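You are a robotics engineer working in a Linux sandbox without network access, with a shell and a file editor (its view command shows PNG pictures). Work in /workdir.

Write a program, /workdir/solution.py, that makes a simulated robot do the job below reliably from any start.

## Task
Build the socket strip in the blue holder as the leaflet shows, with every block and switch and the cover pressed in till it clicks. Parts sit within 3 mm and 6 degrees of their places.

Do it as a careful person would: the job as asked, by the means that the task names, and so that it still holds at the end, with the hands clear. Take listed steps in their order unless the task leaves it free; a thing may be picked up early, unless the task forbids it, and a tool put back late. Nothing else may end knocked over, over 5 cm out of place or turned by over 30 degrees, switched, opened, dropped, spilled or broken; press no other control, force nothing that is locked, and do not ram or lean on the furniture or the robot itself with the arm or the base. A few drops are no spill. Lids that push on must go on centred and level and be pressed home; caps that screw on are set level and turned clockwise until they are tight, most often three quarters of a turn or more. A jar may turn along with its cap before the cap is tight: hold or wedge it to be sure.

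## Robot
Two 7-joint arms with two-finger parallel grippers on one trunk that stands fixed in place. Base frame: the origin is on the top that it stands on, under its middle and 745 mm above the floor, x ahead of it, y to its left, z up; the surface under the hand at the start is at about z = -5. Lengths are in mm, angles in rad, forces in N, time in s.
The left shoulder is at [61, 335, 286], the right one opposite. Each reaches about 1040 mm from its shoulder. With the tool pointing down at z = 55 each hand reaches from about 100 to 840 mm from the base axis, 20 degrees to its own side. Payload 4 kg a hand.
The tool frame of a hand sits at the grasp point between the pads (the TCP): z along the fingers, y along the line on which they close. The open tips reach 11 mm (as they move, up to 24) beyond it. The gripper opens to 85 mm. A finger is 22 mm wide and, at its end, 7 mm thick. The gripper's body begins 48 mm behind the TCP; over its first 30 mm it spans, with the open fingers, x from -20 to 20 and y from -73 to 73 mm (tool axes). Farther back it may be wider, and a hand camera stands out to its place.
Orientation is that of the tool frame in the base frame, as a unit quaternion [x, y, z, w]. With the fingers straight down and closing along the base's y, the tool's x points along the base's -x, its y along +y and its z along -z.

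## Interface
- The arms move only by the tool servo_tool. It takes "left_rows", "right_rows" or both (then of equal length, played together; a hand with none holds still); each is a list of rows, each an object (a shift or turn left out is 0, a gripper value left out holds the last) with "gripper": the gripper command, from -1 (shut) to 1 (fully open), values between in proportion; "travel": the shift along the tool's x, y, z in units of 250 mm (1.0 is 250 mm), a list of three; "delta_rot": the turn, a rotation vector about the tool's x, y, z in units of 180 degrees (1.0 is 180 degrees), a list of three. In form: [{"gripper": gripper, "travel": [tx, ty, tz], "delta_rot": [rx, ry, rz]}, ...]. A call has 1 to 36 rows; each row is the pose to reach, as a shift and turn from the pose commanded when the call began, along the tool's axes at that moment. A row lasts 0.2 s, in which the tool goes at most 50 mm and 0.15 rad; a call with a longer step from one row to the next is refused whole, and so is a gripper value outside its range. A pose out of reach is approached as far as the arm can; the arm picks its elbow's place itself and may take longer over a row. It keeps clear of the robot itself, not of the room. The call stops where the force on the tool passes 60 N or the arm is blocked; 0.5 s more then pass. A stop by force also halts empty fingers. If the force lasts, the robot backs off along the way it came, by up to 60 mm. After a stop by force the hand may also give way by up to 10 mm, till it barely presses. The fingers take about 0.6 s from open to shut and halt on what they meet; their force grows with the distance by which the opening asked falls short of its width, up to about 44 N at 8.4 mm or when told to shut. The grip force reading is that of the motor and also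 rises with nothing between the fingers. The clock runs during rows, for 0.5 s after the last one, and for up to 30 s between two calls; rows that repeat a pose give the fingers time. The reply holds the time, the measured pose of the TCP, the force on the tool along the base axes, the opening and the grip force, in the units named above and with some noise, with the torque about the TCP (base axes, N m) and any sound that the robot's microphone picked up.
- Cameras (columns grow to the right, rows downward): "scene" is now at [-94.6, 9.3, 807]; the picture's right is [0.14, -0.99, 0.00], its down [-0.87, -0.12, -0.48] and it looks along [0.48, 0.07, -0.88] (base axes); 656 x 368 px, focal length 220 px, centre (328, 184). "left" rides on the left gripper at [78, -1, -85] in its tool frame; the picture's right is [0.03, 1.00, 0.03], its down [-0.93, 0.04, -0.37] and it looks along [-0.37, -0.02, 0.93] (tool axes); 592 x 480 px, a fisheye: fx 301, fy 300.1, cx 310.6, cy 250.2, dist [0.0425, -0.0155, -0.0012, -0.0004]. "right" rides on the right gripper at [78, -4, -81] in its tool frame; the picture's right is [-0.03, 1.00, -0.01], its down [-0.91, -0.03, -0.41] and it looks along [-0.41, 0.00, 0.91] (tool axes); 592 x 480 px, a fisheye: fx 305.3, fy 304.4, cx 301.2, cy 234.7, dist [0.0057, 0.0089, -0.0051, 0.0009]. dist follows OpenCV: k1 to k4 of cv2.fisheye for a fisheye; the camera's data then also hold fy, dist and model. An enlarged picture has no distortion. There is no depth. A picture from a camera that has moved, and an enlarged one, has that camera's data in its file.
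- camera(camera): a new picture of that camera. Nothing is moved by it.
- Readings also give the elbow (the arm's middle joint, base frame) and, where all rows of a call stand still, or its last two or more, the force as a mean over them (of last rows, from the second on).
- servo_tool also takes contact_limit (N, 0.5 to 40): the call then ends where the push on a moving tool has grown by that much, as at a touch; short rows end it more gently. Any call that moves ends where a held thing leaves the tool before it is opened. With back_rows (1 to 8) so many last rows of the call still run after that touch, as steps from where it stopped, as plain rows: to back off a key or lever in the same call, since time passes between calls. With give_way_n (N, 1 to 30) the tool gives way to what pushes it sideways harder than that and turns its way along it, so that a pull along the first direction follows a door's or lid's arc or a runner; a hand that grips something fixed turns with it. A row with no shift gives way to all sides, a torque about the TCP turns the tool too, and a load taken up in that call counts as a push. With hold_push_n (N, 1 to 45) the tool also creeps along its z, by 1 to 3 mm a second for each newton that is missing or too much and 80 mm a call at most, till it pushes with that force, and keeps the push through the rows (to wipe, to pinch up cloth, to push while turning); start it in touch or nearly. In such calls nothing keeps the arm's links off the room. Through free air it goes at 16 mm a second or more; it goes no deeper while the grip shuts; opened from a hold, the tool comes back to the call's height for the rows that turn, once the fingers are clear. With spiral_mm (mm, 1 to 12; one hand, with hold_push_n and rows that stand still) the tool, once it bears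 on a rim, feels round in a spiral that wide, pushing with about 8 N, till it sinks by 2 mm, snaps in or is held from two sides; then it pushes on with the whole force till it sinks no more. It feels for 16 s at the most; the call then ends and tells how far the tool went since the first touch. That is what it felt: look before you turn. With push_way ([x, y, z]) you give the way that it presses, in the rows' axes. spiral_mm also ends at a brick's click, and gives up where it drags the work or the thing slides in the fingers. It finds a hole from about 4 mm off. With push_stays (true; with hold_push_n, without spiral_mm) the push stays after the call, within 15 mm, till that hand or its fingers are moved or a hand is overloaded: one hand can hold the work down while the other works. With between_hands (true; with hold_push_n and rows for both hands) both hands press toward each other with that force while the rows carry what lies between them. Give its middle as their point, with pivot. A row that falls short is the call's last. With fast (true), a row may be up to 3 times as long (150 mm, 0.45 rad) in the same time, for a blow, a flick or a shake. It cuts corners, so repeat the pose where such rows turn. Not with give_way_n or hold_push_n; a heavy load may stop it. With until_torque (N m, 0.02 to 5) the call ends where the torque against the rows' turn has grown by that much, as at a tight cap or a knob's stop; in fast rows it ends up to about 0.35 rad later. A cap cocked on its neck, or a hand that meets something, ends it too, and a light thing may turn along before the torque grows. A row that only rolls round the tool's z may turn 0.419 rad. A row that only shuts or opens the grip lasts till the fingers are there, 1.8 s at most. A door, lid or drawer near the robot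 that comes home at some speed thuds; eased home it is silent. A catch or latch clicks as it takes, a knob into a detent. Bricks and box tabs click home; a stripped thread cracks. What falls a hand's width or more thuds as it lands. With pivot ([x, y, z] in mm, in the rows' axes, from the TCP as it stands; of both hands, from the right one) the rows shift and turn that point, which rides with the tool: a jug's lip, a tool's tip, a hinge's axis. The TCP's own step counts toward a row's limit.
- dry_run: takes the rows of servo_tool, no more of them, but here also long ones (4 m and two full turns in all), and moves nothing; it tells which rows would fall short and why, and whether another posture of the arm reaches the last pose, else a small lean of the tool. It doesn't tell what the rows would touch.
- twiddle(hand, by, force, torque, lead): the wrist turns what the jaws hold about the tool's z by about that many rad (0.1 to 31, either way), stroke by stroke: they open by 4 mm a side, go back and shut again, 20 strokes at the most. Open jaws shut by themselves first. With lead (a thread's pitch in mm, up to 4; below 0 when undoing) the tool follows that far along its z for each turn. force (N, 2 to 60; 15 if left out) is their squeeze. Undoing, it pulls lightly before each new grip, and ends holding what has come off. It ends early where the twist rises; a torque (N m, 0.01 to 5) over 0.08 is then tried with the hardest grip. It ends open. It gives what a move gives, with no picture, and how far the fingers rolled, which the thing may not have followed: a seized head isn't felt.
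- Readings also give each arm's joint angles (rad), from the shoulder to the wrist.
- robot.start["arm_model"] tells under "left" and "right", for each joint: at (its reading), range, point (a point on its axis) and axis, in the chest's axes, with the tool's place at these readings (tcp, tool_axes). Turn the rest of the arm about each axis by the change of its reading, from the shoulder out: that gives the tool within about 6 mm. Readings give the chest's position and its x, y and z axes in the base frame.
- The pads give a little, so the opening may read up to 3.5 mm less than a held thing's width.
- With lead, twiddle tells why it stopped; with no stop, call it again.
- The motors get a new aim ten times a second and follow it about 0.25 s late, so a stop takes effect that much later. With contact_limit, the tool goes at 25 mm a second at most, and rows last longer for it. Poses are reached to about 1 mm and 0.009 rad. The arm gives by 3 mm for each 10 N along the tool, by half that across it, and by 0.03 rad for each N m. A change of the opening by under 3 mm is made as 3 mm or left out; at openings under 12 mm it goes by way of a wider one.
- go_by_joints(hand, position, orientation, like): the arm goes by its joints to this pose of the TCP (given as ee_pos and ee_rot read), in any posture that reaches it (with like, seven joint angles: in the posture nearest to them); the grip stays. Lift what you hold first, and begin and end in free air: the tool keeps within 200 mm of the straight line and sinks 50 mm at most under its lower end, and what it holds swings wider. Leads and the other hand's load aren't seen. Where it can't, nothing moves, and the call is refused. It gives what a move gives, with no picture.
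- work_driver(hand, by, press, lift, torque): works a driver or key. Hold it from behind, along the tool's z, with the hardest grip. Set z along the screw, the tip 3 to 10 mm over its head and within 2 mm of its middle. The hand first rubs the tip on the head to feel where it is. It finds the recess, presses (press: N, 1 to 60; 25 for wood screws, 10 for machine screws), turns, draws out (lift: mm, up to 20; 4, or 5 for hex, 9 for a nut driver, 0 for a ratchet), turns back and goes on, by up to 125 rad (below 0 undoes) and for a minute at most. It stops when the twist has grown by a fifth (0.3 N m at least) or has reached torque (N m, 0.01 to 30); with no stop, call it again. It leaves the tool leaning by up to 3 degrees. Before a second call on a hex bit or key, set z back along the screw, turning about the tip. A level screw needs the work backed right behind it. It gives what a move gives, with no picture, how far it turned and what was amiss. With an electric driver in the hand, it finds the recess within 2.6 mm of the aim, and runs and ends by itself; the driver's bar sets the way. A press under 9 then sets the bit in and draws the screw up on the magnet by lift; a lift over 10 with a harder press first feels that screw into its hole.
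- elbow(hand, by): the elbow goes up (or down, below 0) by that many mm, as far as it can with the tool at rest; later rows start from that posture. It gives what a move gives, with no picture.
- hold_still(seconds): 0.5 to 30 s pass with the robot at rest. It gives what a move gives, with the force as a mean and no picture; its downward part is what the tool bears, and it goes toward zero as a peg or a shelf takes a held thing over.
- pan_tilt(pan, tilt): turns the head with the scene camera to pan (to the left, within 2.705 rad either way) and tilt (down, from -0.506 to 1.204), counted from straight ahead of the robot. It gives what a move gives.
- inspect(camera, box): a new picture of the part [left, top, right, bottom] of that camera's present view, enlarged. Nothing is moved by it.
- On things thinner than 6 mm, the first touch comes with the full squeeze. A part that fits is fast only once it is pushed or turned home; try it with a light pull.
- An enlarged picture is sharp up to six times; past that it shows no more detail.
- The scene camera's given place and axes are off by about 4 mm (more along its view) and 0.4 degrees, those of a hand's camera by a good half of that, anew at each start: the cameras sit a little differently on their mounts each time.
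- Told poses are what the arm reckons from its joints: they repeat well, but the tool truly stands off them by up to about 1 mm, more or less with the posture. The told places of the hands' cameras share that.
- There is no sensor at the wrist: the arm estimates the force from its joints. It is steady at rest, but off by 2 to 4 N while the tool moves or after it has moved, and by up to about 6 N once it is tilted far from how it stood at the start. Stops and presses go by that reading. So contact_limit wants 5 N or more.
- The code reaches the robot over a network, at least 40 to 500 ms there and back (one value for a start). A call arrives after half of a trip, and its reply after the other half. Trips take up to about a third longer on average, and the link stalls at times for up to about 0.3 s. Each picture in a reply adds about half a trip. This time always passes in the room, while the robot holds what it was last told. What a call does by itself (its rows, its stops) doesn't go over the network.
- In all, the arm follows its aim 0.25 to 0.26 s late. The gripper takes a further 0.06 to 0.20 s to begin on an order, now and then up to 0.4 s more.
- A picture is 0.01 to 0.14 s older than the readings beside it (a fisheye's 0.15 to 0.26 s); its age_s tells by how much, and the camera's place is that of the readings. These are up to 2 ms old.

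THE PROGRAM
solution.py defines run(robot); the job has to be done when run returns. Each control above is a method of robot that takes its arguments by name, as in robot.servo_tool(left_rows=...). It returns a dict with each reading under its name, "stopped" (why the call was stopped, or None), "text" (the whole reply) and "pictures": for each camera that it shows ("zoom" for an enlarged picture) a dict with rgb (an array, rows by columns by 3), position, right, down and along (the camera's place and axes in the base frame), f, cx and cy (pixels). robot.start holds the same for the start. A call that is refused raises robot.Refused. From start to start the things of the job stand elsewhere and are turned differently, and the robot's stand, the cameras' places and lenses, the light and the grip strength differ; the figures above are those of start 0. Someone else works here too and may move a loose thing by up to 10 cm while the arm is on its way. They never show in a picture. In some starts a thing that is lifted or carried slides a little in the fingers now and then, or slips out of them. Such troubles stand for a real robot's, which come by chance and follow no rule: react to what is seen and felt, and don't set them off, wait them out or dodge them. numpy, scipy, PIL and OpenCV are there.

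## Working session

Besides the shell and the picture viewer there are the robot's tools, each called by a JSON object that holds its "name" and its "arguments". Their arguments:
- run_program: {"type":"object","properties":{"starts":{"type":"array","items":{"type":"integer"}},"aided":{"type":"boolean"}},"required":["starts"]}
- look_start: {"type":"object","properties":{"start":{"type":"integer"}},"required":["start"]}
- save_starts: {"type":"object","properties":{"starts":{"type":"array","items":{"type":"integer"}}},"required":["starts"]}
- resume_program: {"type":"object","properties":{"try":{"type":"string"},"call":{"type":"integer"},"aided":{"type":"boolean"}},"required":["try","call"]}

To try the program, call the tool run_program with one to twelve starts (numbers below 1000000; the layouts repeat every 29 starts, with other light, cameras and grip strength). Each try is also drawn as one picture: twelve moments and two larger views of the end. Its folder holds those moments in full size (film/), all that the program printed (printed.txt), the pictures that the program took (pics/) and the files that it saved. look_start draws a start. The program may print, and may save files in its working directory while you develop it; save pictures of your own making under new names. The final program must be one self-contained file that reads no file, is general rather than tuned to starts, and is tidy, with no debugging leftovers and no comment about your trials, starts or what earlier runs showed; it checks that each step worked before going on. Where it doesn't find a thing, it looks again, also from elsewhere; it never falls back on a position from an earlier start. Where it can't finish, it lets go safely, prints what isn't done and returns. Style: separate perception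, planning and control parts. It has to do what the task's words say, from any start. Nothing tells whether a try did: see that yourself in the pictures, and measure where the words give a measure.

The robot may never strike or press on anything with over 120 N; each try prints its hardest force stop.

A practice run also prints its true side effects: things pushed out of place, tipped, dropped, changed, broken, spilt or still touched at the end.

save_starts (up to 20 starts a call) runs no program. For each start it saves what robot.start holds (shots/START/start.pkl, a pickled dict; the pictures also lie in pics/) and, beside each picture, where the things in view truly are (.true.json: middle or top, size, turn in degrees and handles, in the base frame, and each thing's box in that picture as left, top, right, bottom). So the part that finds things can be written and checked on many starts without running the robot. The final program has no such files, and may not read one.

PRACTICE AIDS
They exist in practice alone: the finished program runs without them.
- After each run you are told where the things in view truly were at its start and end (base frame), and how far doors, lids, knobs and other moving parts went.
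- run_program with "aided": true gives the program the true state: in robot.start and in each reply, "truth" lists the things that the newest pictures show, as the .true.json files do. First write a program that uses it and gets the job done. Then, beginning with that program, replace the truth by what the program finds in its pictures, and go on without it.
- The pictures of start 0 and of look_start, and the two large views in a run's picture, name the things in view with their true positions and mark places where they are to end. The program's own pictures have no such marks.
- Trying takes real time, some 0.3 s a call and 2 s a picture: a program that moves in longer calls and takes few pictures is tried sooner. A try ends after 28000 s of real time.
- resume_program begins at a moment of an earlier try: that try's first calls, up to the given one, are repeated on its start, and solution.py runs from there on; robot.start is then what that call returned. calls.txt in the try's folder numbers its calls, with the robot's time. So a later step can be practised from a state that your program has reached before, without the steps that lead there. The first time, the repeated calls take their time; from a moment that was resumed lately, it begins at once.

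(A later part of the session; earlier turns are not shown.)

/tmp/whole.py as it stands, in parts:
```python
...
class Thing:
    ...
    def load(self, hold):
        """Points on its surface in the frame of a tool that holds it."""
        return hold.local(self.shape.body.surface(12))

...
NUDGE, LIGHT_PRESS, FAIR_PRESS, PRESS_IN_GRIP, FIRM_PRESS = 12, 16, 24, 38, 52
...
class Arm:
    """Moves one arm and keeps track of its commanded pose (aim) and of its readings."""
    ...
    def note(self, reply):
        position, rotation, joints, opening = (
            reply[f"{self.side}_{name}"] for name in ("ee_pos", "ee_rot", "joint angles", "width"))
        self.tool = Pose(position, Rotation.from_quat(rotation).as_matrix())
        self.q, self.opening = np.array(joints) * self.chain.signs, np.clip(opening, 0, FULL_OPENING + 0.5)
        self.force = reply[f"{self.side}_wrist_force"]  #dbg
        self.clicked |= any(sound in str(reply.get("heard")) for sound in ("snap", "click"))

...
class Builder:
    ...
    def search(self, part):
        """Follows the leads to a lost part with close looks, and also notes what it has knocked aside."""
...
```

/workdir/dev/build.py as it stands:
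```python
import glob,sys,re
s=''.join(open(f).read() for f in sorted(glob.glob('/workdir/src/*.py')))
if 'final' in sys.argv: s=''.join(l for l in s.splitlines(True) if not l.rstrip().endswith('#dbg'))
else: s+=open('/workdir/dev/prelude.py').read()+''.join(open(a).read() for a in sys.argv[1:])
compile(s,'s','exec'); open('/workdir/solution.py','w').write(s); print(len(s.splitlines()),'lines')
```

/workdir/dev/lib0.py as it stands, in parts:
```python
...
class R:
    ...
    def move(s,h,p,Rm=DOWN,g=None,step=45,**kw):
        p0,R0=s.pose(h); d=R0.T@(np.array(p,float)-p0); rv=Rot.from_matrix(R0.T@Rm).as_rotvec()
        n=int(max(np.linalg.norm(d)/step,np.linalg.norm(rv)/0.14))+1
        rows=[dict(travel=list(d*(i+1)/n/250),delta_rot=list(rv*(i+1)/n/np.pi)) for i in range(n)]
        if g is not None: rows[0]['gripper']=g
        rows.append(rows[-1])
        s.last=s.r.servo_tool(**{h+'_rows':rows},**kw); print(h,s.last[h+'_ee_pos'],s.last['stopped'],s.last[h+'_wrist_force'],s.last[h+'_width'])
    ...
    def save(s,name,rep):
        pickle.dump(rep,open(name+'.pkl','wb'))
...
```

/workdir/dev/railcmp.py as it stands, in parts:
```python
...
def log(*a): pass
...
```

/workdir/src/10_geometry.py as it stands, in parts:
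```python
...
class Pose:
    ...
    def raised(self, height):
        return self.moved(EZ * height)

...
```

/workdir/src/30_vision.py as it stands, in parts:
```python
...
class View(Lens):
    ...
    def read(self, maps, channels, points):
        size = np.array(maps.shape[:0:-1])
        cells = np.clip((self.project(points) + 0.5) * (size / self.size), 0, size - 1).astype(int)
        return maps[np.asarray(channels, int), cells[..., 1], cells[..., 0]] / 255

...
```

View /tmp/ends.png

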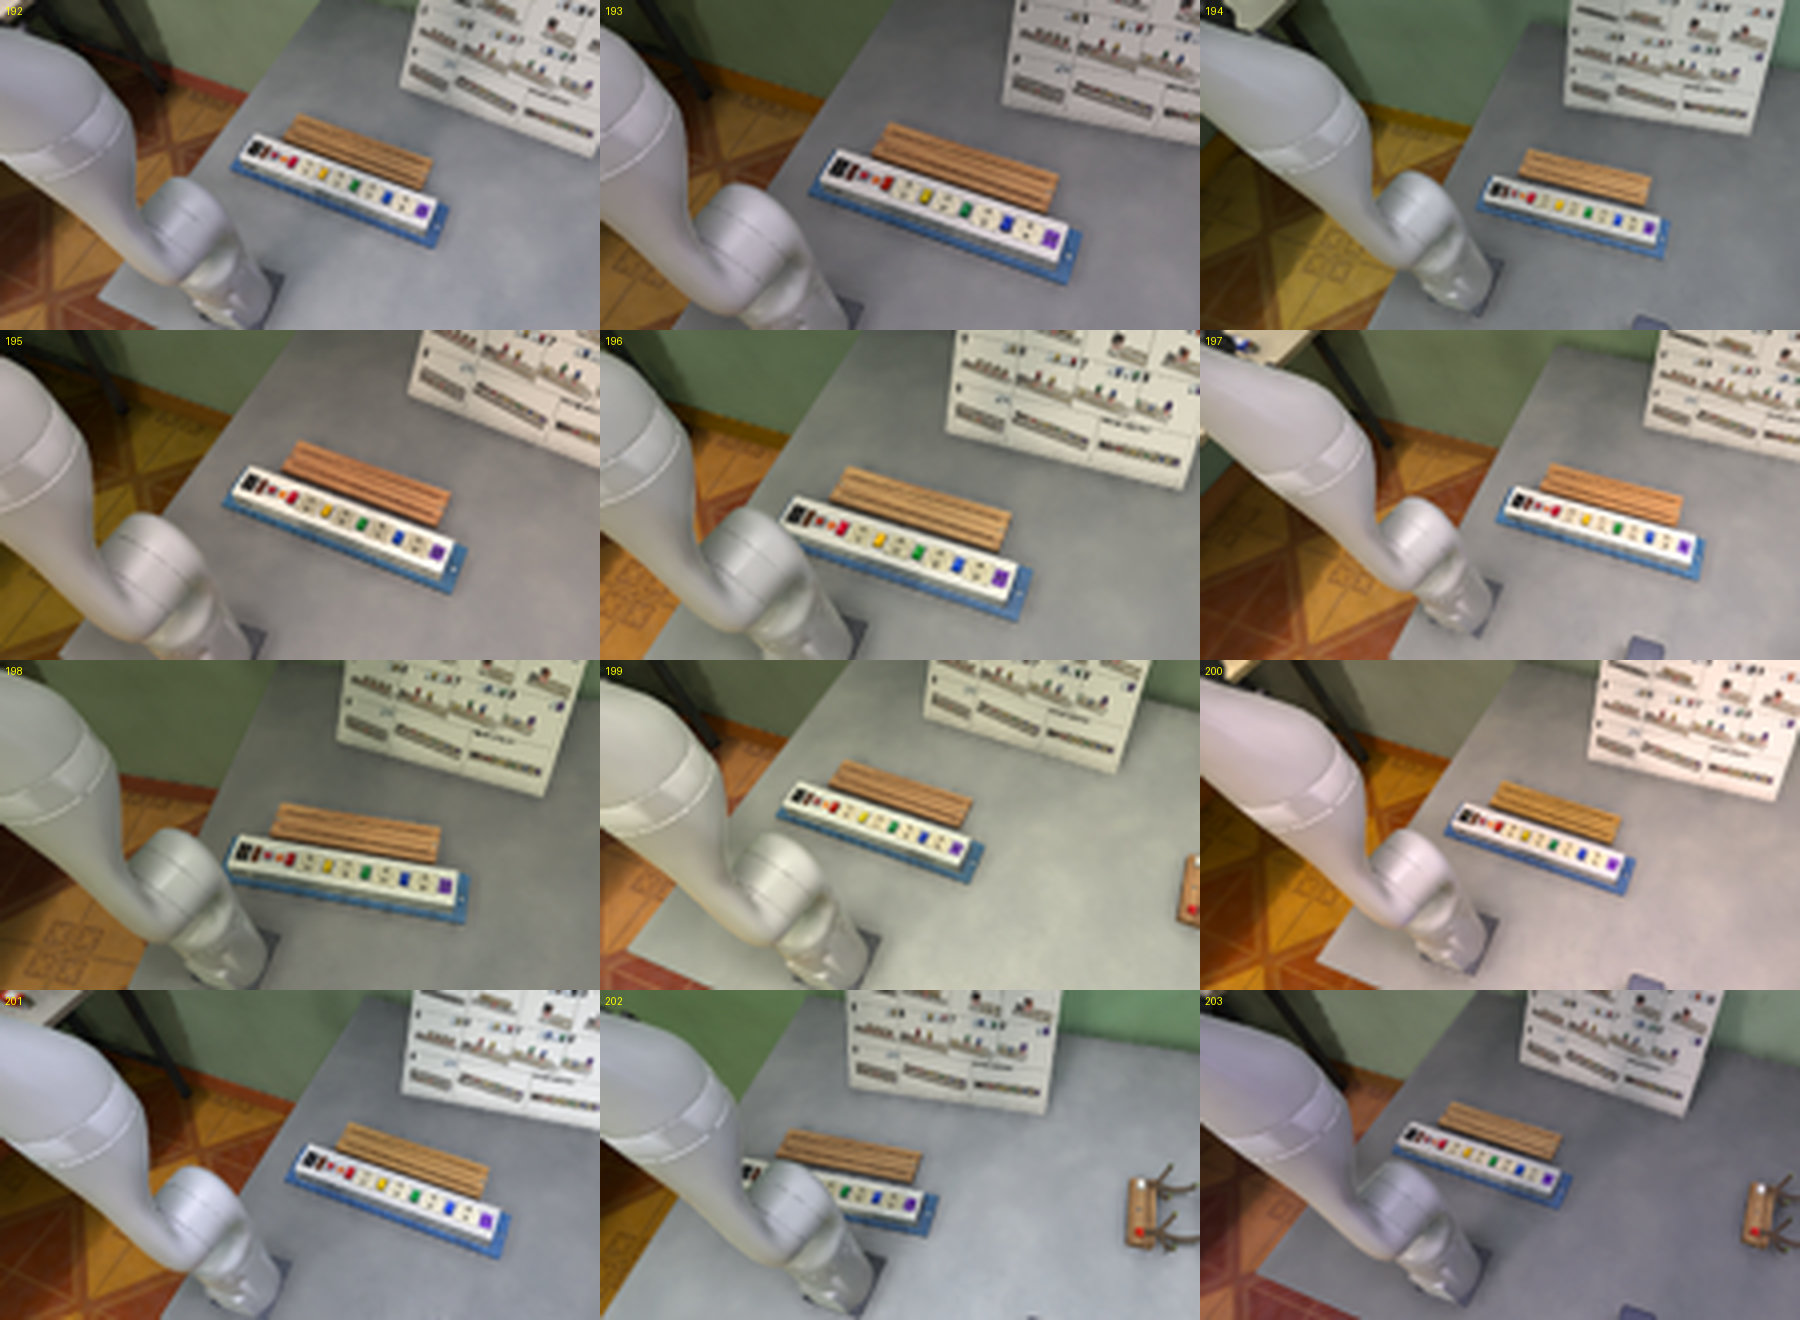

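```bash
cd /workdir && cat src/70_build.py | grep -v '#dbg'
```

```text
# ======================================================================
# Control: the job
# ======================================================================

SURVEY_BOX = (130, 30, 470, 330)
MOST_BUMPS, MOST_SETBACKS, MOST_STEPS = 3, 10, 40
LEAST_PROUD, MOST_PROUD = -4.0, 2.0


class Builder:
    """Builds the strip part by part, and looks before and after each move."""

    def __init__(self, robot):
        self.robot, self.bench = robot, Bench()
        self.arms = {side: Arm(robot, side) for side in SIDES}
        self.planner = Planner(self.bench, self.arms)
        self.surveys, self.views = 0, []

    def build(self):
        for arm in self.arms.values():
            with suppress(Setback):
                arm.move(arm.aim.raised(max(0.0, Clutter.TALL + 70 - arm.aim.p[2])))
        self.look_for_wall()
        self.persist(self.survey, lambda: self.bench.base.pose)
        self.persist(self.touch_base, lambda: self.bench.touched)
        self.persist(self.read_leaflet, lambda: self.bench.order)
        for part in self.bench.order:
            self.planner.shunned.clear()
            self.persist(partial(self.advance, part), lambda: part.seated)

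    def persist(self, step, done):
        """Repeats a step till its goal is met, and gives up after too many setbacks."""
        setbacks = 0
        for _ in range(MOST_STEPS):
            try:
                step()
            except Setback as setback:
                setbacks += 1
                if setbacks == MOST_SETBACKS:
                    raise setback
                self.raise_hands()
                self.bench.in_doubt = True
            if done():
                return
        raise Setback("no headway")

    def advance(self, part):
        """Does the next thing that a part needs on its way into the strip."""
        if part.entered and not part.is_wedged():
            self.press(part)
        elif self.bench.in_doubt or not part.pose:
            self.survey()
            self.search(part)
        elif part.hides_its_top():
            self.examine(part)
        else:
            self.carry(part)

    def withdraw(self):
        self.raise_hands()
        for side in SIDES * 2:
            with suppress(Setback):
                if self.bench.wall:
                    self.park(self.arms[side])

    # Getting about

    def raise_hands(self):
        for arm in self.arms.values():
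            with suppress(Setback):
                self.rise(arm)

    def rise(self, arm):
        above = lifted(arm.aim, self.bench.table_z)
        if above.gap(arm.aim)[0] > 1:
            arm.move(above)

    def steer(self, arm, q, load=None):
        if arm.bumps >= MOST_BUMPS:
            raise Setback(f"the {arm.side} arm keeps meeting something that is not seen")
        way = self.planner.space(arm.side, other_q=self.planner.other(arm.side).q).way(arm.q, q, arm.opening, load)
        try:
            if way is None:
                raise Setback(f"no free way for the {arm.side} arm")
            for stop in way:
                arm.travel(stop)
        except Setback as setback:
            self.planner.shun(arm.side, q)
            if OUT_OF_REACH in str(setback):
                self.planner.out_of_reach.append((arm.side, q[:4]))
            raise

    def park(self, arm):
        if not self.planner.is_waiting(arm):
            self.steer(arm, self.planner.waiting[arm.side])

    def go(self, side, q, load=None):
        """Brings an arm into a posture once the other has made room, and returns it."""
        try:
            self.park(self.planner.other(side))
        except Setback:
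            self.park(self.arms[side])
            self.park(self.planner.other(side))
        self.steer(self.arms[side], q, load)
        return self.arms[side]

    # Looking

    def look_for_wall(self):
        views = []
        for pans in ((-0.3, 0.3), (-0.9, 0.9)):
            for pan in pans:
                self.robot.pan_tilt(pan=pan, tilt=0.95)
                picture = self.robot.camera(camera="scene")["pictures"]["scene"]
                views.append(View(picture, "head", Pose(), Lens.told_pose(picture)))
            self.bench.wall = find_wall(views)
            if self.bench.wall:
                return
        raise Setback("the wall behind the table is not in sight")

    def survey(self):
        self.look_round()
        self.take_stock()

    def look_round(self):
        """Takes views of the whole table, each time from other places."""
        self.views, shift = [], turn(EZ * 2.4 * self.surveys)[:2, 0] * (60 if self.surveys else 0)
        self.surveys += 1
        for side, stations in STATIONS.items():
            for q in (self.planner.station(side, eye + shift, target, yaw) for eye, target, yaw in stations):
                with suppress(Setback):
                    if q is not None:
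                        arm, other = self.go(side, q), self.planner.other(side)
                        if not arm.calibrated:
                            arm.calibrate()
                        self.views.append(arm.picture(SURVEY_BOX).block(other.chain.solids(other.q)))

    def take_stock(self):
        if not self.bench.take_stock(self.views):
            raise Setback("the holder, the rack or the leaflet is not in sight")
        for view in self.views:
            arm = self.arms[view.side]
            arm.mount, arm.grey = view.tool.inverse() @ view.camera, view.grey

    def touch_base(self):
        """Feels the true height of the base, and corrects the survey by it."""
        self.bench.level(self.bear_on(self.bench.base, 12, LIGHT_PRESS)[0] + PAD_GIVE)
        self.take_stock()

    def look_from(self, point, sights, radius):
        """Views of a point from one of some offsets."""
        outlook = self.planner.outlook(point, sights)
        if not outlook:
            return []
        arm = self.go(*outlook)
        self.planner.shun(*outlook)
        arm.grip(FULL_OPENING)
        return arm.look([point], radius)

    def search(self, part):
        """Follows the leads to a lost part with close looks, and also notes what it has knocked aside."""
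        while not part.pose:
            if not part.leads:
                raise Setback(f"the {part} is nowhere to be seen")
            spot, views = np.array([*part.leads.pop(0), self.bench.table_z + 20]), []
            for way in yaws(90):
                with suppress(Setback):
                    views += self.look_from(spot, sights_round(way(EX + EY), (0, 25, -25), (60, 72), (280, 340)), SEARCH_RADIUS)
            near = [other for other in self.bench.parts if np.linalg.norm(other.last_pose.p - spot) < SEARCH_RADIUS]
            for thing in dict.fromkeys([part, *near]):
                if len(views) > 1 and not thing.pose:
                    self.bench.find_stray(thing, views, spot)
            if part.pose:
                self.bench.map_clutter(self.views)

    def read_leaflet(self):
        if self.bench.in_doubt:
            self.look_round()
            self.bench.find_leaflet(self.views, self.bench.base.pose)
            self.take_stock()
        leaflet = self.bench.leaflet.pose
        sights = sights_round(leaflet.R[:, 2], (0, 25, -25), (45, 30), (300, 380))
        for view in self.look_from(leaflet(np.mean(LEAFLET_SWITCH_SPOTS, 0)), sights, 75):
            colours = read_leaflet(view, leaflet)
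            if colours:
                return self.bench.assign_seats(colours)
        raise Setback("the leaflet cannot be read")

    def examine(self, part):
        """Looks at the ends of a lying block till it has seen the top."""
        views = []
        for end in (part.pose.R[:, 2], -part.pose.R[:, 2]):
            if not part.examined:
                views += self.look_from(part.pose.p, sights_round(end, (25, -25, 45, -45), (45, 35), (230, 300)), 40)
                if views:
                    self.confirm(part, views)
        part.examined = True

    def confirm(self, part, views):
        if not self.bench.confirm(part, views):
            raise Setback(f"the {part} is not where it was")

    def sight_base(self, arm, part, leave, hold):
        """Measures the base from above a seat, past the held part, and returns the seat's pose."""
        seat = self.bench.base.pose.inverse() @ leave.pose
        for distance in (60, 100, 140) if part is self.bench.cover else (0,):
            if distance:
                arm.move(self.planner.aside(leave, part.load(hold), distance))
            views = arm.look(leave.pose(part.shape.spots()), 60)
            if self.bench.confirm_base(views, [box.placed(arm.tool @ hold.inverse()) for box in part.shape.solids]):
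                return self.bench.base.pose @ seat
        raise Setback("the base is not where it was")

    def check_hold(self, arm, part, grasp):
        """The tool's pose in the frame of the part as that now sits in the fingers."""
        pose = arm.tool @ grasp.hold.inverse()
        hold = arm.holds(grasp.width) and fit_hold(arm.look(pose(part.shape.spots()), 34), part.shape, grasp.hold)
        if not hold:
            raise Setback(f"the {part} has slipped")
        return hold

    # Handling

    def carry(self, part):
        """Takes a part and leaves it in its seat, or on the table in a pose that is nearer to that."""
        route = self.planner.route(part, tight=False) or self.planner.route(part, tight=True)
        if not route:
            if part.entered:
                return self.press(part)
            if part.stray:
                part.lose(part.last_pose)
            raise Setback(f"no way to bring the {part} to its seat")
        take, leave = route[:2]
        arm = self.go(take.grasp.side, take.q)
        arm.grip(max(take.grasp.opening, 45))
        self.confirm(part, arm.look(part.pose(part.shape.spots()), 40))
        if np.less_equal(part.pose.gap(take.pose), (6, 0.15)).all():
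            self.pick(arm, part, take)
            if part.entered:
                self.straighten(arm, part)
            else:
                self.deliver(arm, part, take, leave)
            part.stray = False
            arm.grip(take.grasp.opening)
            self.rise(arm)

    def pick(self, arm, part, take):
        tool = part.pose @ take.grasp.hold
        arm.grip(take.grasp.opening)
        try:
            self.lower(arm, tool)
            if take.grasp.tight:
                arm.move(tool.raised(-2))
            arm.grip(0)
            if not arm.holds(take.grasp.width):
                raise Setback(f"the fingers missed the {part}")
        except Setback:
            self.planner.shun(arm.side, take.q)
            part.lose(part.pose)
            arm.grip(take.grasp.opening)
            raise

    def deliver(self, arm, part, take, leave):
        """Brings the part that a hand has just taken to its next visit and places it there."""
        grasp, load = take.grasp, part.load(take.grasp.hold)
        origin, part.pose = part.pose, None
        try:
            self.rise(arm)
            self.go(arm.side, leave.q, load)
            place = self.insert if leave.into_seat else self.set_down
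            place(arm, part, leave, self.check_hold(arm, part, grasp))
        except Setback:
            self.planner.shun(arm.side, leave.q)
            last_pose = arm.tool @ grasp.hold.inverse()
            over_its_slot = part in self.bench.rails and not part.stray and np.hypot(*(last_pose.p - origin.p)[:2]) < 5
            if self.put_back(arm, take, origin @ grasp.hold, load) or over_its_slot:
                part.pose = origin
            else:
                part.lose(last_pose)
            raise

    def straighten(self, arm, part):
        """Turns a wedged block upright about its foot and pushes it on; to lift it would lift the base."""
        foot = part.pose(-EZ * part.shape.half)
        with suppress(Setback):
            arm.move(arm.aim.turned(rotvec_of(swing(part.pose.R[:, 2], EZ)), foot), pace=2.0)
        arm.grope(NUDGE)
        arm.ease()

    def lower(self, arm, tool):
        arm.move(overhead(tool, self.bench.table_z), poised(tool))
        arm.feel(tool)
        arm.settle()

    def set_down(self, arm, part, leave, hold):
        tool = leave.pose @ hold
        height = self.planner.lowest(leave.grasp, tool, np.arange(0, 5, 0.5))
        if height is None:
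            raise Setback(f"no room to set the {part} down")
        self.lower(arm, tool.raised(height + 3))
        arm.move(tool.raised(height - 0.5), pace=2.0)
        part.pose = leave.pose

    def insert(self, arm, part, leave, hold):
        """Lowers a part into the mouth of its seat, and pushes a slender one home if the fingers have room.

        A part that has slid down in the fingers is in before the hand is low; to lift it would lift the base."""
        tool = self.sight_base(arm, part, leave, hold) @ hold
        rim = entry_height(part, self.bench.scale)
        lowest = self.planner.lowest(leave.grasp, tool, np.arange(0, rim - 2.2, 0.5))
        if lowest is None:
            raise Setback(f"no room to put the {part} in")
        height = max(lowest, rim - ENTRY_DEPTHS.get(part.kind, 7.0))
        inside = tool.p[2] + (height + 1.2 if part.shape.long else rim - 0.2 * (rim - height))
        arm.clicked, all_the_way = False, part.shape.slender and lowest == 0
        try:
            self.lower(arm, tool.raised(rim + 3))
            arm.move(tool.raised(height), pace=2.0)
            if all_the_way or arm.tool.p[2] > inside:
                arm.grope(PRESS_IN_GRIP if all_the_way else NUDGE)
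            if not arm.clicked and arm.tool.p[2] > inside:
                raise Setback(f"the {part} does not go in")
        except Setback:
            if not arm.is_caught():
                raise
        arm.ease()
        part.entered, part.seated = True, arm.clicked and arm.tool.p[2] < tool.p[2] + 3
        part.pose = self.bench.seat_of(part) if part.seated else arm.tool @ hold.inverse()

    def put_back(self, arm, take, tool, load):
        """Returns what is still in the fingers to where it was taken, else lets go low; tells whether it is back."""
        back = False
        arm.grip(0)
        with suppress(Setback):
            self.rise(arm)
            if not arm.is_empty():
                self.steer(arm, take.q, load)
                self.lower(arm, tool)
                back = True
        with suppress(Setback):
            if not arm.is_empty() and arm.tool.p[2] > tool.p[2] + CLOSING_IN:
                arm.feel(arm.aim.raised(self.bench.table_z + 12 - arm.aim(FINGERTIPS)[2]))
        arm.grip(max(take.grasp.opening, arm.opening + 6))
        return back

    def bear_on(self, thing, height, force):
        """Presses on a thing with the fingertips from a height above its seat.

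        Tells how far above the seat the thing then stood, and whether it clicked."""
        plan = self.planner.press(thing)
        if not plan:
            raise Setback(f"no way to press on the {thing}")
        arm = self.go(plan.grasp.side, plan.q)
        self.planner.shun(arm.side, plan.q)
        arm.grip(plan.grasp.width)
        if thing in self.bench.blocks:
            self.bench.confirm_base(arm.look([plan.pose.p], 60), thing.solids())
        tool = self.bench.seat_of(thing) @ plan.grasp.hold
        try:
            self.lower(arm, tool.raised(height))
            return arm.push(force, height - LEAST_PROUD).p[2] - tool.p[2], arm.clicked
        finally:
            self.raise_hands()

    def press(self, part):
        """Presses a part home, harder and harder till it clicks; a rail only has to lie on the floor of its slot."""
        for tries_left in (2, 1, 0):
            with suppress(Setback):
                force = FAIR_PRESS if part in self.bench.rails and tries_left == 2 else FIRM_PRESS
                proud, clicked = self.bear_on(part, entry_height(part, self.bench.scale) + 1, force)
                if proud < LEAST_PROUD:
                    break
                if proud < MOST_PROUD + clicked and (clicked or not tries_left or part is not self.bench.cover):
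                    part.pose, part.seated = self.bench.seat_of(part), True
                    return
        part.lose(self.bench.seat_of(part))
        raise Setback(f"the {part} does not go home")


def run(robot):
    builder = Builder(robot)
    try:
        builder.build()
    except (Setback, robot.Refused) as trouble:
        print(f"Stopped: {trouble}.")
    builder.withdraw()
    missing = [str(part) for part in builder.bench.parts if not part.seated]
    print(f"Not done: {', '.join(missing)}." if missing else "The socket strip is built.")
```

```bash
cd /workdir && ls runs/072_start184; cat dev/prelude.py; cat dev/presses.py; grep -n -i "snap\|click\|pressed\|groped\|proud" runs/072_start184/log.txt | cut -c1-170 | head -60
```

```text
calls.txt
film.png
k001wall.pkl
k003leaflet.pkl
k010confirm.pkl
k011confirm.pkl
k012confirm.pkl
k013hold.pkl
k014confirm.pkl
k015hold.pkl
k016base.pkl
k017base.pkl
k018confirm.pkl
k019confirm.pkl
k020hold.pkl
k021confirm.pkl
k022hold.pkl
k023base.pkl
k024base.pkl
k025confirm.pkl
k026confirm.pkl
k027hold.pkl
k028confirm.pkl
k029hold.pkl
k030confirm.pkl
k031hold.pkl
k032base.pkl
k033base.pkl
k034confirm.pkl
k035confirm.pkl
k036hold.pkl
k037confirm.pkl
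k038hold.pkl
k039confirm.pkl
k040hold.pkl
k041base.pkl
k042base.pkl
k043confirm.pkl
k044hold.pkl
k045base.pkl
k046base.pkl
k047confirm.pkl
k048hold.pkl
k049base.pkl
k050base.pkl
k051confirm.pkl
k052hold.pkl
k053base.pkl
k054base.pkl
k055confirm.pkl
k056hold.pkl
k057base.pkl
k058base.pkl
k059confirm.pkl
k060confirm.pkl
k061hold.pkl
k062confirm.pkl
k063hold.pkl
k064base.pkl
k065base.pkl
k066confirm.pkl
k067confirm.pkl
k068hold.pkl
k069confirm.pkl
k070hold.pkl
k071confirm.pkl
k072hold.pkl
k075confirm.pkl
k076confirm.pkl
k077hold.pkl
k078confirm.pkl
k079hold.pkl
k082confirm.pkl
k083confirm.pkl
k084hold.pkl
k085confirm.pkl
k086hold.pkl
k089confirm.pkl
k090confirm.pkl
k091confirm.pkl
k092hold.pkl
k093confirm.pkl
k094hold.pkl
k098hold.pkl
log.txt
printed.txt
solution.py

import pickle, time, traceback, zlib
np.set_printoptions(precision=2, suppress=True, linewidth=200, legacy='1.25')
_T = [0.0, time.time(), 0, []]
def log(*a):
    with open('log.txt', 'a') as f:
        print(f'[{_T[0]:.0f} {time.time()-_T[1]:.0f} c{Spy.n}]', *[round(float(x), 2) if isinstance(x, (float, np.floating)) else x for x in a], file=f)
def _flat(o):
    if type(o).__name__ in ('View', 'Pose', 'Box', 'Edges', 'Shape', 'Thing'):
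        d = {k: _flat(x) for k, x in o.__dict__.items() if k not in ('tones', 'bare', 'paints', 'slopes', 'softened')}
        if 'rgb' in d: d['rgb'] = d['rgb'].astype(np.uint8); d['depths'] = d['depths'].astype(np.float16)
        return dict(d, __c=type(o).__name__)
    if type(o).__name__ == 'Bench':
        return dict(scale=o.scale, table_z=o.table_z, things=[(_flat(t.pose), _flat(t.seat), t.examined, t.entered, t.seated) for t in [o.leaflet] + o.kit])
    if isinstance(o, dict): return {k: _flat(x) for k, x in o.items()}
    if isinstance(o, (list, tuple)): return [_flat(x) for x in o]
    return o
def keep(name, views, extra):
    _T[2] += 1; log('keep', f'k{_T[2]:03d}{name}')
    pickle.dump(_flat(dict(views=views, extra=extra, truth=_T[3])), open(f'k{_T[2]:03d}{name}.pkl', 'wb'))
class Spy:
    n = 0
    def __init__(s, r): s.r = r; s.start = r.start; s.Refused = r.Refused
    def __getattr__(s, k):
        def f(**kw):
            try: r = getattr(s.r, k)(**kw)
            except s.r.Refused as e: log('REFUSED', k, e); raise
            Spy.n += 1; _T[0] = r.get('time', _T[0])
            if r.get('stopped') or r.get('heard'): log('EVENT', k, str(r.get('stopped'))[:150], r.get('heard'))
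            if k == 'inspect' and r.get('truth'):
                _T[3] = r['truth']
            return r
        return f
import re,glob,sys,numpy as np
from collections import defaultdict
G=defaultdict(list)
for f in sorted(glob.glob(f'/workdir/runs/{sys.argv[1]}_*/log.txt')):
    P=[]; part='base'
    for l in open(f):
        w=l.split('] ',1)[1] if '] ' in l else l
        if w.startswith('-- '): part=w.split()[-1]
        if w.startswith('press '): side=w.split()[1][0]+str(round(float(w.split()[2]))); P=[]; ev=''
        if w.startswith('EVENT') and 'stopped' in w: ev='!'
        m=re.match(r'push (\d+) \[(.*?)\] \[.*?\] (\w+)',w)
        if m: P.append((int(m[1]),float(m[2].split()[2]),m[3]=='True'))
        m=re.match(r'proud (\S+) from \[(.*?)\]',w)
        if m:
            z=float(m[2].split()[2]); G[part if 'part' in dir() else 'base'].append(f.split('start')[1].split('/')[0]+side+':'+'/'.join(f"{p[1]-z:.1f}{'*'*p[2]}" for p in P)+(ev and ev+m[1]))
for k,v in G.items(): print(k,' '.join(v))
31:[224 315 c109] proud -0.73
49:[285 386 c158] proud -0.82
87:[401 493 c237] EVENT servo_tool None snap
89:[404 496 c239] proud -0.18
113:[514 606 c295] groped [-0.34 -1.99  5.96] False
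125:[540 631 c314] EVENT servo_tool None snap
127:[542 634 c316] proud -0.48
166:[682 759 c406] EVENT servo_tool None snap
168:[685 761 c408] proud -0.3
201:[801 867 c474] groped [ 0.21 -1.68 -0.46] False
216:[832 904 c494] proud -0.28
236:[886 956 c529] EVENT servo_tool None snap
238:[889 959 c531] proud -0.18
260:[954 1023 c573] EVENT servo_tool None snap
262:[956 1027 c575] proud -0.64
282:[1007 1084 c609] EVENT servo_tool None snap
284:[1010 1087 c611] proud -0.24
307:[1064 1160 c646] EVENT servo_tool None snap
309:[1066 1163 c648] proud -0.74
342:[1163 1274 c713] EVENT servo_tool None snap
344:[1166 1278 c715] proud -0.2
383:[1295 1414 c800] EVENT servo_tool None snap
385:[1297 1417 c802] proud -0.56
417:[1420 1529 c869] EVENT servo_tool None snap
419:[1423 1534 c871] proud -0.56
453:[1531 1649 c937] EVENT servo_tool None snap
455:[1533 1651 c939] proud -0.86
490:[1634 1758 c1004] EVENT servo_tool None snap
492:[1637 1761 c1006] proud 0.66
509:[1701 1842 c1054] EVENT servo_tool None snap
512:[1704 1844 c1056] proud -0.1
```

```bash
cd /workdir && cat src/60_arm.py
```

```text
# ======================================================================
# Control: one arm
# ======================================================================

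TOUCH_FORCE, MOST_HELD_PUSH = 10.0, 45.0
NUDGE, LIGHT_PRESS, FAIR_PRESS, PRESS_IN_GRIP, FIRM_PRESS = 12, 16, 24, 38, 52
PRESS_STAGES = (8, 12, 16, 20, 24, 28, 33, 39, 45, 52)
GIVE_PER_NEWTON, MOST_GIVE, MOST_SLIDE = 0.3, 45.0, 2.5
OUT_OF_REACH = "out of reach"


class Setback(Exception):
    """A step did not work out."""


class Arm:
    """Moves one arm and keeps track of its commanded pose (aim) and of its readings."""

    def __init__(self, robot, side):
        self.robot, self.side, self.chain = robot, side, Chain(side)
        self.clicked, self.calibrated, self.bumps, self.grey = False, False, 0, PLAIN_GREY
        self.note(robot.start)
        self.aim = self.tool
        self.optics = robot.camera(camera=side)["pictures"][side]
        self.mount = self.told_mount = self.tool.inverse() @ Lens.told_pose(self.optics)

    def note(self, reply):
        position, rotation, joints, opening = (
            reply[f"{self.side}_{name}"] for name in ("ee_pos", "ee_rot", "joint angles", "width"))
        self.tool = Pose(position, Rotation.from_quat(rotation).as_matrix())
        self.q, self.opening = np.array(joints) * self.chain.signs, np.clip(opening, 0, FULL_OPENING + 0.5)
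        self.force = reply[f"{self.side}_wrist_force"]  #dbg
        self.clicked |= any(sound in str(reply.get("heard")) for sound in ("snap", "click"))

    def play(self, poses, **options):
        """Runs one row to each pose."""
        for first in range(0, len(poses), 36):
            batch = poses[first:first + 36]
            steps = [self.aim.inverse() @ pose for pose in batch]
            rows = [{"travel": (step.p / 250).tolist(), "delta_rot": (rotvec_of(step.R) / np.pi).tolist()}
                    for step in steps]
            reply = self.robot.servo_tool(**{f"{self.side}_rows": rows}, **options)
            self.conclude(reply, batch[-1])

    def conclude(self, reply, aim):
        self.note(reply)
        self.aim = aim
        if reply["stopped"] or OUT_OF_REACH in reply["text"]:
            self.aim = self.tool
            raise Setback(f"the {self.side} arm fell short: {reply['stopped'] or OUT_OF_REACH}")

    def move(self, *poses, pace=18.0, **options):
        """Goes in straight lines through these poses, pace mm a row."""
        rows = []
        for a, b in zip((self.aim, *poses), poses):
            distance, angle = a.gap(b)
            steps = int(max(distance / pace, angle / 0.08)) + 1
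            rows += [a.towards(b, (k + 1) / steps) for k in range(steps)]
        self.play(rows, **options)

    def feel(self, pose):
        """Goes to a pose slowly; a touch on the way is a setback."""
        self.move(pose, pace=5.0, contact_limit=TOUCH_FORCE)

    def settle(self):
        """Takes out what the arm misses its aim by."""
        pose = self.aim
        for _ in range(3):
            if np.greater(self.tool.gap(pose), (0.5, 0.004)).any():
                self.aim = pose.towards(self.tool, 0.8)
                self.play([pose, pose])

    def push(self, most, deepest):
        """Presses straight down, harder and harder up to a force or till it clicks, and tells how low the tool got.

        The arm bends aside under load, which would wedge a block, so each stage takes that out; the last one rocks.
        The push also ends where the fingertips slide off or sink too deep."""
        self.clicked, spot = False, self.aim(FINGERTIPS)
        with suppress(Setback):
            for force in PRESS_STAGES:
                miss = spot - self.tool(FINGERTIPS)
                if self.clicked or force > most or np.hypot(*miss[:2]) > MOST_SLIDE or miss[2] > deepest:
                    break
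                aim = self.aim.moved(miss * (0.8, 0.8, 0))
                if force > MOST_HELD_PUSH:
                    aim = aim.raised((MOST_HELD_PUSH - force) * GIVE_PER_NEWTON)
                    self.play([aim] * 3 + [aim.moved(way(3 * EX)) for way in yaws(30)] + [aim] * 2)
                else:
                    self.play([aim] * 5, hold_push_n=force, push_way=(-aim.R[2]).tolist())
                log('push', force, self.tool.p, self.force, self.clicked, (spot - self.tool(FINGERTIPS))[:2])  #dbg
        self.aim = lowest = self.tool
        with suppress(Setback):
            self.move(lowest.raised(MOST_GIVE), pace=8.0)
        self.aim = self.tool
        return lowest

    def grope(self, force):
        """Feels round with what the hand holds till that sinks into a hole, and then pushes it on."""
        with suppress(Setback):
            self.play([self.aim] * 2, hold_push_n=force, spiral_mm=4.5, push_way=(-self.aim.R[2]).tolist())
        self.aim = self.tool

    def ease(self):
        """Takes the load off what the hand holds, so that it does not jump when it is let go."""
        for _ in range(3):
            with suppress(Setback):
                if self.tool.gap(self.aim)[0] > 0.6:
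                    self.move(self.tool)

    def is_caught(self):
        """Whether the hand holds a thing that sits in a hole: barely lifted, it does not follow to any side."""
        if self.is_empty():
            return False
        self.ease()
        start, height, reached = self.aim, self.tool.p[2], []
        for _ in range(15):
            if self.tool.p[2] < height + 0.7:
                self.move(self.aim.raised(1))
        for pose in [self.aim.moved(way(4 * EX)) for way in yaws(90)] + [start]:
            self.move(pose, pace=2.0)
            reached.append(self.tool.p[:2])
        log('caught', np.ptp(reached, axis=0))  #dbg
        return np.ptp(reached, axis=0).max() < 4.5

    def travel(self, q, splits=2):
        """Goes into a posture by the joints, in shorter stages where the robot refuses the whole way."""
        pose = self.chain.tool(q)
        try:
            reply = self.robot.go_by_joints(hand=self.side, position=pose.p.tolist(),
                                            orientation=Rotation.from_matrix(pose.R).as_quat().tolist(),
                                            like=(q * self.chain.signs).tolist())
            self.bumps += any(word in str(reply["stopped"]) for word in ("force", "blocked"))
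            self.conclude(reply, pose)
        except self.robot.Refused:
            log('refusal', self.side, self.q, q, self.tool.p, pose.p)  #dbg
            if not splits:
                return self.move(pose)
            self.travel((self.q + q) / 2, splits - 1)
            self.travel(q, splits - 1)

    def grip(self, opening):
        rows = [{"gripper": float(2 * min(opening, FULL_OPENING) / FULL_OPENING - 1)}]
        self.note(self.robot.servo_tool(**{f"{self.side}_rows": rows}))

    def is_empty(self):
        return self.opening < 0.9

    def holds(self, width):
        return not self.is_empty() and width - 3.5 < self.opening < width + 1.5

    def picture(self, box):
        self.note(self.robot.hold_still(seconds=0.5))
        picture = self.robot.inspect(camera=self.side, box=[int(edge) for edge in box])["pictures"]["zoom"]
        self.tool = Lens.told_pose(picture) @ self.told_mount.inverse()
        fingers = [finger.grown(0.7).placed(self.tool) for finger in finger_boxes(self.opening)]
        view = View(picture, self.side, self.tool, self.mount, self.grey)
        return view.block([*fingers, *self.chain.stand(self.q), *MAST])

    def look(self, spots, radius):
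        """An enlarged view round each of the spots that the camera takes in."""
        lens, views = Lens(self.optics, self.tool @ self.mount), []
        for spot in spots:
            if lens.within(lens.project(spot), 10):
                half = np.clip(lens.f[0] * radius / np.linalg.norm(spot - lens.camera.p), 50, 150)
                middle = np.clip(lens.project(spot), half, lens.size - half)
                views.append(self.picture([*(middle - half), *(middle + half)]))
        return views

    def calibrate(self):
        """Corrects the camera's place on the hand by its view of the open fingers."""
        self.grip(FULL_OPENING)
        pixels = Lens(self.optics, self.mount).project(pad_edges(FULL_OPENING).points * [1.5, 1.15, 1.3])
        error, share = camera_error(self.picture([*pixels.min(0) - 5, *pixels.max(0) + 5]), self.opening)
        log('cal', self.side, error, share)  #dbg
        if share > 0.75:
            self.mount, self.calibrated = self.mount.nudged(error), True
```

```bash
cd /workdir && sed -n 190,219p runs/072_start184/log.txt | cut -c1-200; echo; echo "all grope events to z<1 across runs (lamp/fuse pushes in grip):"; grep -h -B3 "groped" runs/0[5-7]*_start*/log.txt | grep "groped" | awk '{print}' | python -c "
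import sys,re
from collections import Counter
C=Counter()
for l in sys.stdin:
    m=re.search(r'groped \[(.*?)\] (\w+)',l)
    if m:
        z=float(m[1].split()[2]); C[(min(8,round(z)),m[2])]+=1
for k in sorted(C): print(k,C[k])
"
```

```text
[761 833 c454] route lamp 49.63 3 [('l', 0, 11, 8, 344, -74), ('l', 0, 11, 8, 291, 480)]
[771 838 c459] keep k039confirm
[771 838 c459] faces [(0.94, 0.72, 0), (0.77, 0.77, 180), (0.77, 0.77, 180)]
[771 838 c459] confirm lamp 1 0.75 [ 1.4   0.35 -0.  ] 0.11 True at [345.4  -73.65   6.62]
[777 842 c463] grip 11.2 11.2
[784 848 c467] keep k040hold
[784 849 c467] hold [(0.87, [0.4, -0.0, 0.0], 0.6), (0.79, [1.3, 0.0, -1.1], 0.2)]
[786 850 c469] keep k041base
[786 850 c469] base 1 0.45 [1.04 0.56 0.  ] -94.92 at [284.29 384.34   7.83]
[792 856 c473] insert 11.02 4.02 [-0.39 -0.08  3.74]
[801 867 c474] EVENT servo_tool stopped in row 2 (left hand): it sank and bears again, or is held from two sides; the commanded pose is now the measured one None
[801 867 c474] groped [ 0.21 -1.68 -0.46] False
[803 869 c476] -- lamp
[803 869 c476] press left 0.0 [ 0.  0. 16.]
[807 872 c480] keep k042base
[807 872 c480] base 1 0.43 [-0.05 -0.79  0.  ] -95.11 at [284.24 383.54   7.83]
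[812 875 c483] push 8 [293.1 480.3  54.2] [-1.9, -0.9, 6.3] False [-0.19 -0.32]
[813 877 c484] push 12 [293.1 480.2  54.1] [-2.7, -1.2, 11.9] False [-0.23 -0.25]
[815 879 c485] push 16 [293.  480.2  54.1] [-2.3, -1.6, 17.0] False [-0.2  -0.31]
[817 882 c486] push 20 [293.  480.3  54. ] [-2.8, -1.9, 19.7] False [-0.17 -0.45]
[818 884 c487] push 24 [293.1 480.2  54. ] [-4.4, -0.3, 25.0] False [-0.3  -0.38]
[820 887 c488] push 28 [293.1 480.2  53.9] [-4.9, -0.6, 27.9] False [-0.3  -0.38]
[821 889 c489] push 33 [293.  480.2  53.9] [-4.3, -0.9, 33.0] False [-0.24 -0.41]
[823 891 c490] push 39 [293.  480.2  53.8] [-4.9, -1.4, 38.5] False [-0.27 -0.45]
[825 894 c491] push 45 [293.  480.2  53.8] [-6.4, 0.0, 43.9] False [-0.28 -0.51]
[829 901 c492] push 52 [292.9 480.2  53.7] [-5.3, -0.3, 48.9] False [-0.28 -0.54]
[832 904 c494] proud -0.28
[832 904 c494] -- outlet
[832 907 c494] route outlet 50.59 7 [('l', 0, 30, 2, 141, -54), ('l', 0, 30, 2, 289, 434)]
[843 915 c498] keep k043confirm

all grope events to z<1 across runs (lamp/fuse pushes in grip):
(-6, 'True') 1
(-3, 'False') 2
(-2, 'False') 4
(-2, 'True') 1
(-1, 'False') 19
(-1, 'True') 30
(0, 'False') 9
(0, 'True') 58
(1, 'False') 2
(1, 'True') 13
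(2, 'False') 2
(2, 'True') 3
(3, 'False') 7
(3, 'True') 1
(4, 'False') 6
(5, 'False') 4
(6, 'False') 4
(8, 'False') 5
```

```bash
cd /workdir && python - <<'E'
import re,glob
from collections import Counter
tot=Counter(); 
for f in sorted(glob.glob('runs/0[4-7]*_start*/log.txt')):
    pr=open(f.replace('log.txt','printed.txt')).read()
    if 'is built' not in pr: continue
    L=open(f).read().splitlines()
    n=sum(l.count('snap') for l in L if 'EVENT' in l)
    tot[n]+=1
    if n!=14: print(f,n)
print(tot)
E
```

```text
runs/049_start101/log.txt 13
runs/051_start119/log.txt 13
runs/054_start130/log.txt 13
runs/056_start136/log.txt 13
runs/072_start184/log.txt 13
Counter({14: 77, 13: 5})
```

```bash
cd /workdir && python - <<'E'
import re
for r in ['049_start101','051_start119','054_start130','056_start136']:
    L=open(f'runs/{r}/log.txt').read().splitlines()
    print('=====',r)
    part=None; seg=[]
    for i,l in enumerate(L):
        w=l.split('] ',1)[1] if '] ' in l else l
        if w.startswith('-- '): part=w[3:]
        if w.startswith('proud') and part not in (None,'rail') and not any('snap' in x for x in L[i-4:i]) and float(w.split()[1])<2:
            print(part)
            for x in L[i-22:i+1]:
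                if any(k in x for k in ('insert','groped','EVENT','push 8 ','push 52','proud','push 24')): print('   ',x[:170])
E
```

```text
===== 049_start101
lamp
    [794 842 c457] insert 11.39 4.39 [0.46 0.28 7.78]
    [799 849 c458] EVENT servo_tool stopped in row 2 (right hand): it sank and bears again, or is held from two sides; the commanded pose is now the measured one None
    [799 849 c458] groped [-0.24 -1.12 -0.32] False
    [825 867 c472] push 8 [229.5 326.4  67.2] [-0.3, -0.7, 2.4] False [0.17 0.32]
    [831 875 c476] push 24 [229.5 326.8  60.6] [0.5, 3.1, 22.9] False [ 0.03 -0.12]
    [842 889 c481] push 52 [229.6 326.6  60. ] [0.3, 5.7, 52.8] False [ 0.02 -0.01]
    [845 892 c483] proud -1.36
===== 051_start119
lamp
    [913 890 c485] insert 12.16 5.16 [-0.02  0.25  8.34]
    [916 895 c486] EVENT servo_tool stopped in row 2 (left hand): it sank and bears again, or is held from two sides; the commanded pose is now the measured one None
    [916 895 c486] groped [ 0.68 -0.15 -0.56] False
    [930 906 c498] push 8 [276.4 483.1  67.1] [0.0, 0.1, 1.4] False [ 0.18 -0.67]
    [936 916 c502] push 24 [276.5 482.6  66.1] [-2.7, 1.0, 22.8] False [-0.02 -0.33]
    [947 929 c507] push 52 [276.6 482.5  65.8] [-7.4, -0.2, 50.0] False [-0.12 -0.3 ]
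    [950 932 c509] proud -0.44
===== 054_start130
lamp
    [1049 1113 c574] insert 11.4 4.4 [ 0.3  -0.18  8.07]
    [1055 1123 c575] EVENT servo_tool stopped in row 2 (right hand): it sank and bears again, or is held from two sides; the commanded pose is now the measured one None
    [1055 1123 c575] groped [-1.4  -1.48 -0.83] False
    [1079 1137 c586] push 8 [230.2 327.5  62.4] [-1.2, -1.3, 0.2] False [-0.1  -0.05]
    [1085 1145 c590] push 24 [230.6 327.5  60.3] [1.1, -2.1, 24.7] False [-0.67 -0.  ]
    [1095 1159 c595] push 52 [230.2 327.5  60.1] [3.7, -0.7, 52.3] False [-0.42 -0.04]
    [1098 1161 c597] proud -0.89
===== 056_start136
lamp
    [813 839 c440] insert 10.91 3.91 [ 0.11 -0.03  3.7 ]
    [822 851 c441] EVENT servo_tool stopped in row 2 (right hand): it sank and bears again, or is held from two sides; the commanded pose is now the measured one None
    [822 851 c441] groped [ 0.51 -1.83 -0.2 ] False
    [848 867 c454] push 8 [230.4 287.8  60.9] [-0.4, -1.0, 1.8] False [0.18 0.12]
    [854 874 c458] push 24 [230.6 287.9  56.5] [-1.6, 0.3, 22.1] False [ 0.08 -0.11]
    [865 887 c463] push 52 [230.7 287.7  55.9] [0.3, -0.2, 50.2] False [-0.12  0.08]
    [868 889 c465] proud -1.22
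```

```bash
cd /workdir && python - <<'E'
import re,glob
from collections import Counter, defaultdict
C=defaultdict(list)
for f in sorted(glob.glob('runs/0[4-7]*_start*/log.txt')):
    L=open(f).read().splitlines(); part=None
    for i,l in enumerate(L):
        w=l.split('] ',1)[1] if '] ' in l else l
        if w.startswith('-- '): part=w[3:]
        m=re.match(r'groped \[(.*?)\] (\w+)',w)
        if m and part!='rail':
            ev=L[i-1].split('hand): ')[-1][:50] if 'EVENT' in L[i-1] else 'none'
            j=i-1
            while j>0 and 'insert' not in L[j]: j-=1
            dt=int(L[i][1:].split()[0])-int(L[j][1:].split()[0])
            v=[float(x) for x in m[1].split()]
            C[(part,ev,m[2])].append((dt,round((v[0]**2+v[1]**2)**.5,1),v[2]))
for k in sorted(C,key=str): print(k,len(C[k]),C[k][:70] if k[0]=='lamp' else '')
E
cat dev/exp_wedge.py | head -40; sed -n 470,480p runs/072_start184/calls.txt
```

```text
('blue switch', 'it sank and bears again, or is held from two sides', 'False') 2 
('breaker', 'it sank and bears again, or is held from two sides', 'False') 1 
('cover', 'it sank and bears again, or is held from two sides', 'False') 1 
('cover', 'none', 'False') 1 
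('fuse', 'it sank and bears again, or is held from two sides', 'False') 3 
('fuse', 'it sank and bears again, or is held from two sides', 'True') 71 
('fuse', 'none', 'False') 10 
('fuse', 'none', 'True') 2 
('lamp', 'it sank and bears again, or is held from two sides', 'False') 6 [(5, 1.1, -0.32), (3, 1.3, 0.43), (3, 0.7, -0.56), (6, 2.0, -0.83), (9, 1.9, -0.2), (9, 1.7, -0.46)]
('lamp', 'it sank and bears again, or is held from two sides', 'True') 67 [(3, 1.0, -0.73), (4, 1.4, 0.37), (3, 0.6, 0.08), (4, 1.1, -1.31), (4, 0.1, 0.14), (4, 0.7, 0.06), (3, 2.5, -1.29), (3, 1.0, -0.71), (3, 0.6, -0.59), (12, 1.1, 0.03), (4, 0.6, -0.54), (3, 1.0, -0.62), (3, 1.0, -0.22), (10, 1.1, -0.59), (3, 1.2, -0.78), (3, 1.1, -0.31), (4, 0.4, 0.02), (5, 2.6, -5.72), (10, 2.8, 0.15), (4, 0.8, -0.24), (5, 0.3, -0.83), (4, 1.6, 0.02), (5, 0.3, -0.53), (10, 0.9, -1.18), (8, 2.3, 0.37), (3, 0.4, 0.34), (4, 0.8, -0.91), (4, 1.0, -0.22), (10, 1.9, -0.49), (3, 0.7, -0.25), (6, 0.5, -0.81), (4, 0.8, -0.02), (5, 1.1, -0.23), (4, 1.8, 0.09), (4, 0.9, -0.65), (4, 0.9, -0.88), (4, 1.4, -1.24), (4, 1.5, -0.23), (4, 0.8, 0.68), (4, 0.9, -0.33), (3, 1.1, -0.44), (7, 1.6, 1.31), (4, 0.8, -0.59), (4, 0.4, -0.43), (4, 0.7, -0.01), (9, 1.5, -0.45), (3, 0.9, 0.13), (4, 0.2, 0.38), (8, 4.0, -1.19), (5, 0.6, -0.07), (4, 0.5, 1.27), (10, 2.0, -1.15), (5, 0.7, -0.45), (6, 1.7, -0.51), (4, 1.1, -0.38), (3, 2.1, 0.39), (4, 1.3, -0.67), (3, 0.1, -0.24), (3, 1.3, -0.03), (4, 1.2, -0.25), (10, 0.4, -0.68), (9, 4.4, -0.56), (8, 0.5, -0.83), (4, 1.2, 0.63), (4, 0.5, -0.57), (4, 1.3, -0.11), (4, 1.5, -0.88)]
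('lamp', 'none', 'False') 11 [(16, 2.3, 4.19), (17, 0.9, 5.01), (17, 2.8, 3.14), (17, 0.4, 1.68), (17, 3.6, 5.67), (17, 1.5, 3.51), (16, 2.6, 5.34), (17, 1.1, 6.02), (18, 1.1, 4.23), (17, 1.3, 5.01), (17, 0.7, 3.33)]
('lamp', 'none', 'True') 2 [(3, 1.0, -0.52), (9, 2.2, -0.48)]
('mains', 'none', 'False') 1 
('yellow switch', 'it sank and bears again, or is held from two sides', 'False') 1 
('yellow switch', 'none', 'False') 1 
MOST_SETBACKS = 2
def run(robot):
    robot = Spy(robot)
    b = Builder(robot); robot.builder = b
    for arm in b.arms.values():
        arm.move(arm.aim.raised(max(0.0, Clutter.TALL + 70 - arm.aim.p[2])))
    b.look_for_wall()
    b.persist(b.survey, lambda: b.bench.base.pose)
    b.bench.level(b.bear_on(b.bench.base, 18, LIGHT_PRESS)[0] + PAD_GIVE - 9.6 * b.bench.scale); b.take_stock()
    b.persist(b.read_leaflet, lambda: b.bench.order)
    for part in b.bench.order[:6]:
        part.pose, part.seated, part.entered = b.bench.seat_of(part), True, True
    outlets = b.bench.order[6:10]; part = outlets[0]; seat = b.bench.seat_of(part)
    poses = [o.pose for o in outlets if o.pose and o.pose.gap(seat)[0] > 40]
    for o, p in zip(outlets[1:], poses): o.pose = p
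    part.lose(seat); b.bench.map_clutter(b.views)
    try:
        b.persist(partial(b.advance, part), lambda: part.seated)
    except Setback as s:
        print(s)
    b.withdraw()
470 787.3 s servo_tool
471 789.6 s servo_tool
472 790.6 s servo_tool
473 792.4 s servo_tool
474 801.0 s servo_tool
475 802.0 s servo_tool
476 803.4 s servo_tool
477 804.5 s go_by_joints
478 805.6 s servo_tool
479 806.7 s hold_still
480 806.8 s inspect
```

```bash
cd /workdir && python - <<'E'
import pickle
from PIL import Image
M=Image.new('RGB',(1800,600))
for k,n in enumerate(['k039confirm','k040hold','k042base']):
    d=pickle.load(open(f'runs/072_start184/{n}.pkl','rb'))
    M.paste(Image.fromarray(d['views'][0]['rgb']).resize((600,600),Image.LANCZOS),(600*k,0))
M.save('/tmp/m.png')
E
cat > dev/exp_latch.py <<'E'
def run(robot):
    def tell(tag, r):
        print(tag, r.get('time'), r['left_ee_pos'], r['left_wrist_force'], r['left_width'], 'heard', r.get('heard'), 'stopped', r.get('stopped'))
    def truth(tag):
        for cam in ('left', 'scene'):
            for t in robot.camera(camera=cam).get('truth') or []:
                if any(k in str(t.get('name')) for k in ('lamp', 'base', 'fuse')): print(tag, cam, {k: v for k, v in t.items() if k != 'box'})
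    print(robot.start.get('text'))
    arm = Arm(robot, 'left')
    truth('before')
    r = robot.servo_tool(left_rows=[{}, {}], hold_push_n=PRESS_IN_GRIP, spiral_mm=4.5, push_way=(-arm.aim.R[2]).tolist())
    print(r['text']); arm.note(r); arm.aim = arm.tool
    truth('after')
    for k in range(4):
        with suppress(Setback): arm.move(arm.aim.raised(2), pace=1.0)
        tell('pull', robot.hold_still(seconds=0.5))
    truth('pulled')
E
python dev/build.py dev/exp_latch.py
```

```text
2470 lines
```

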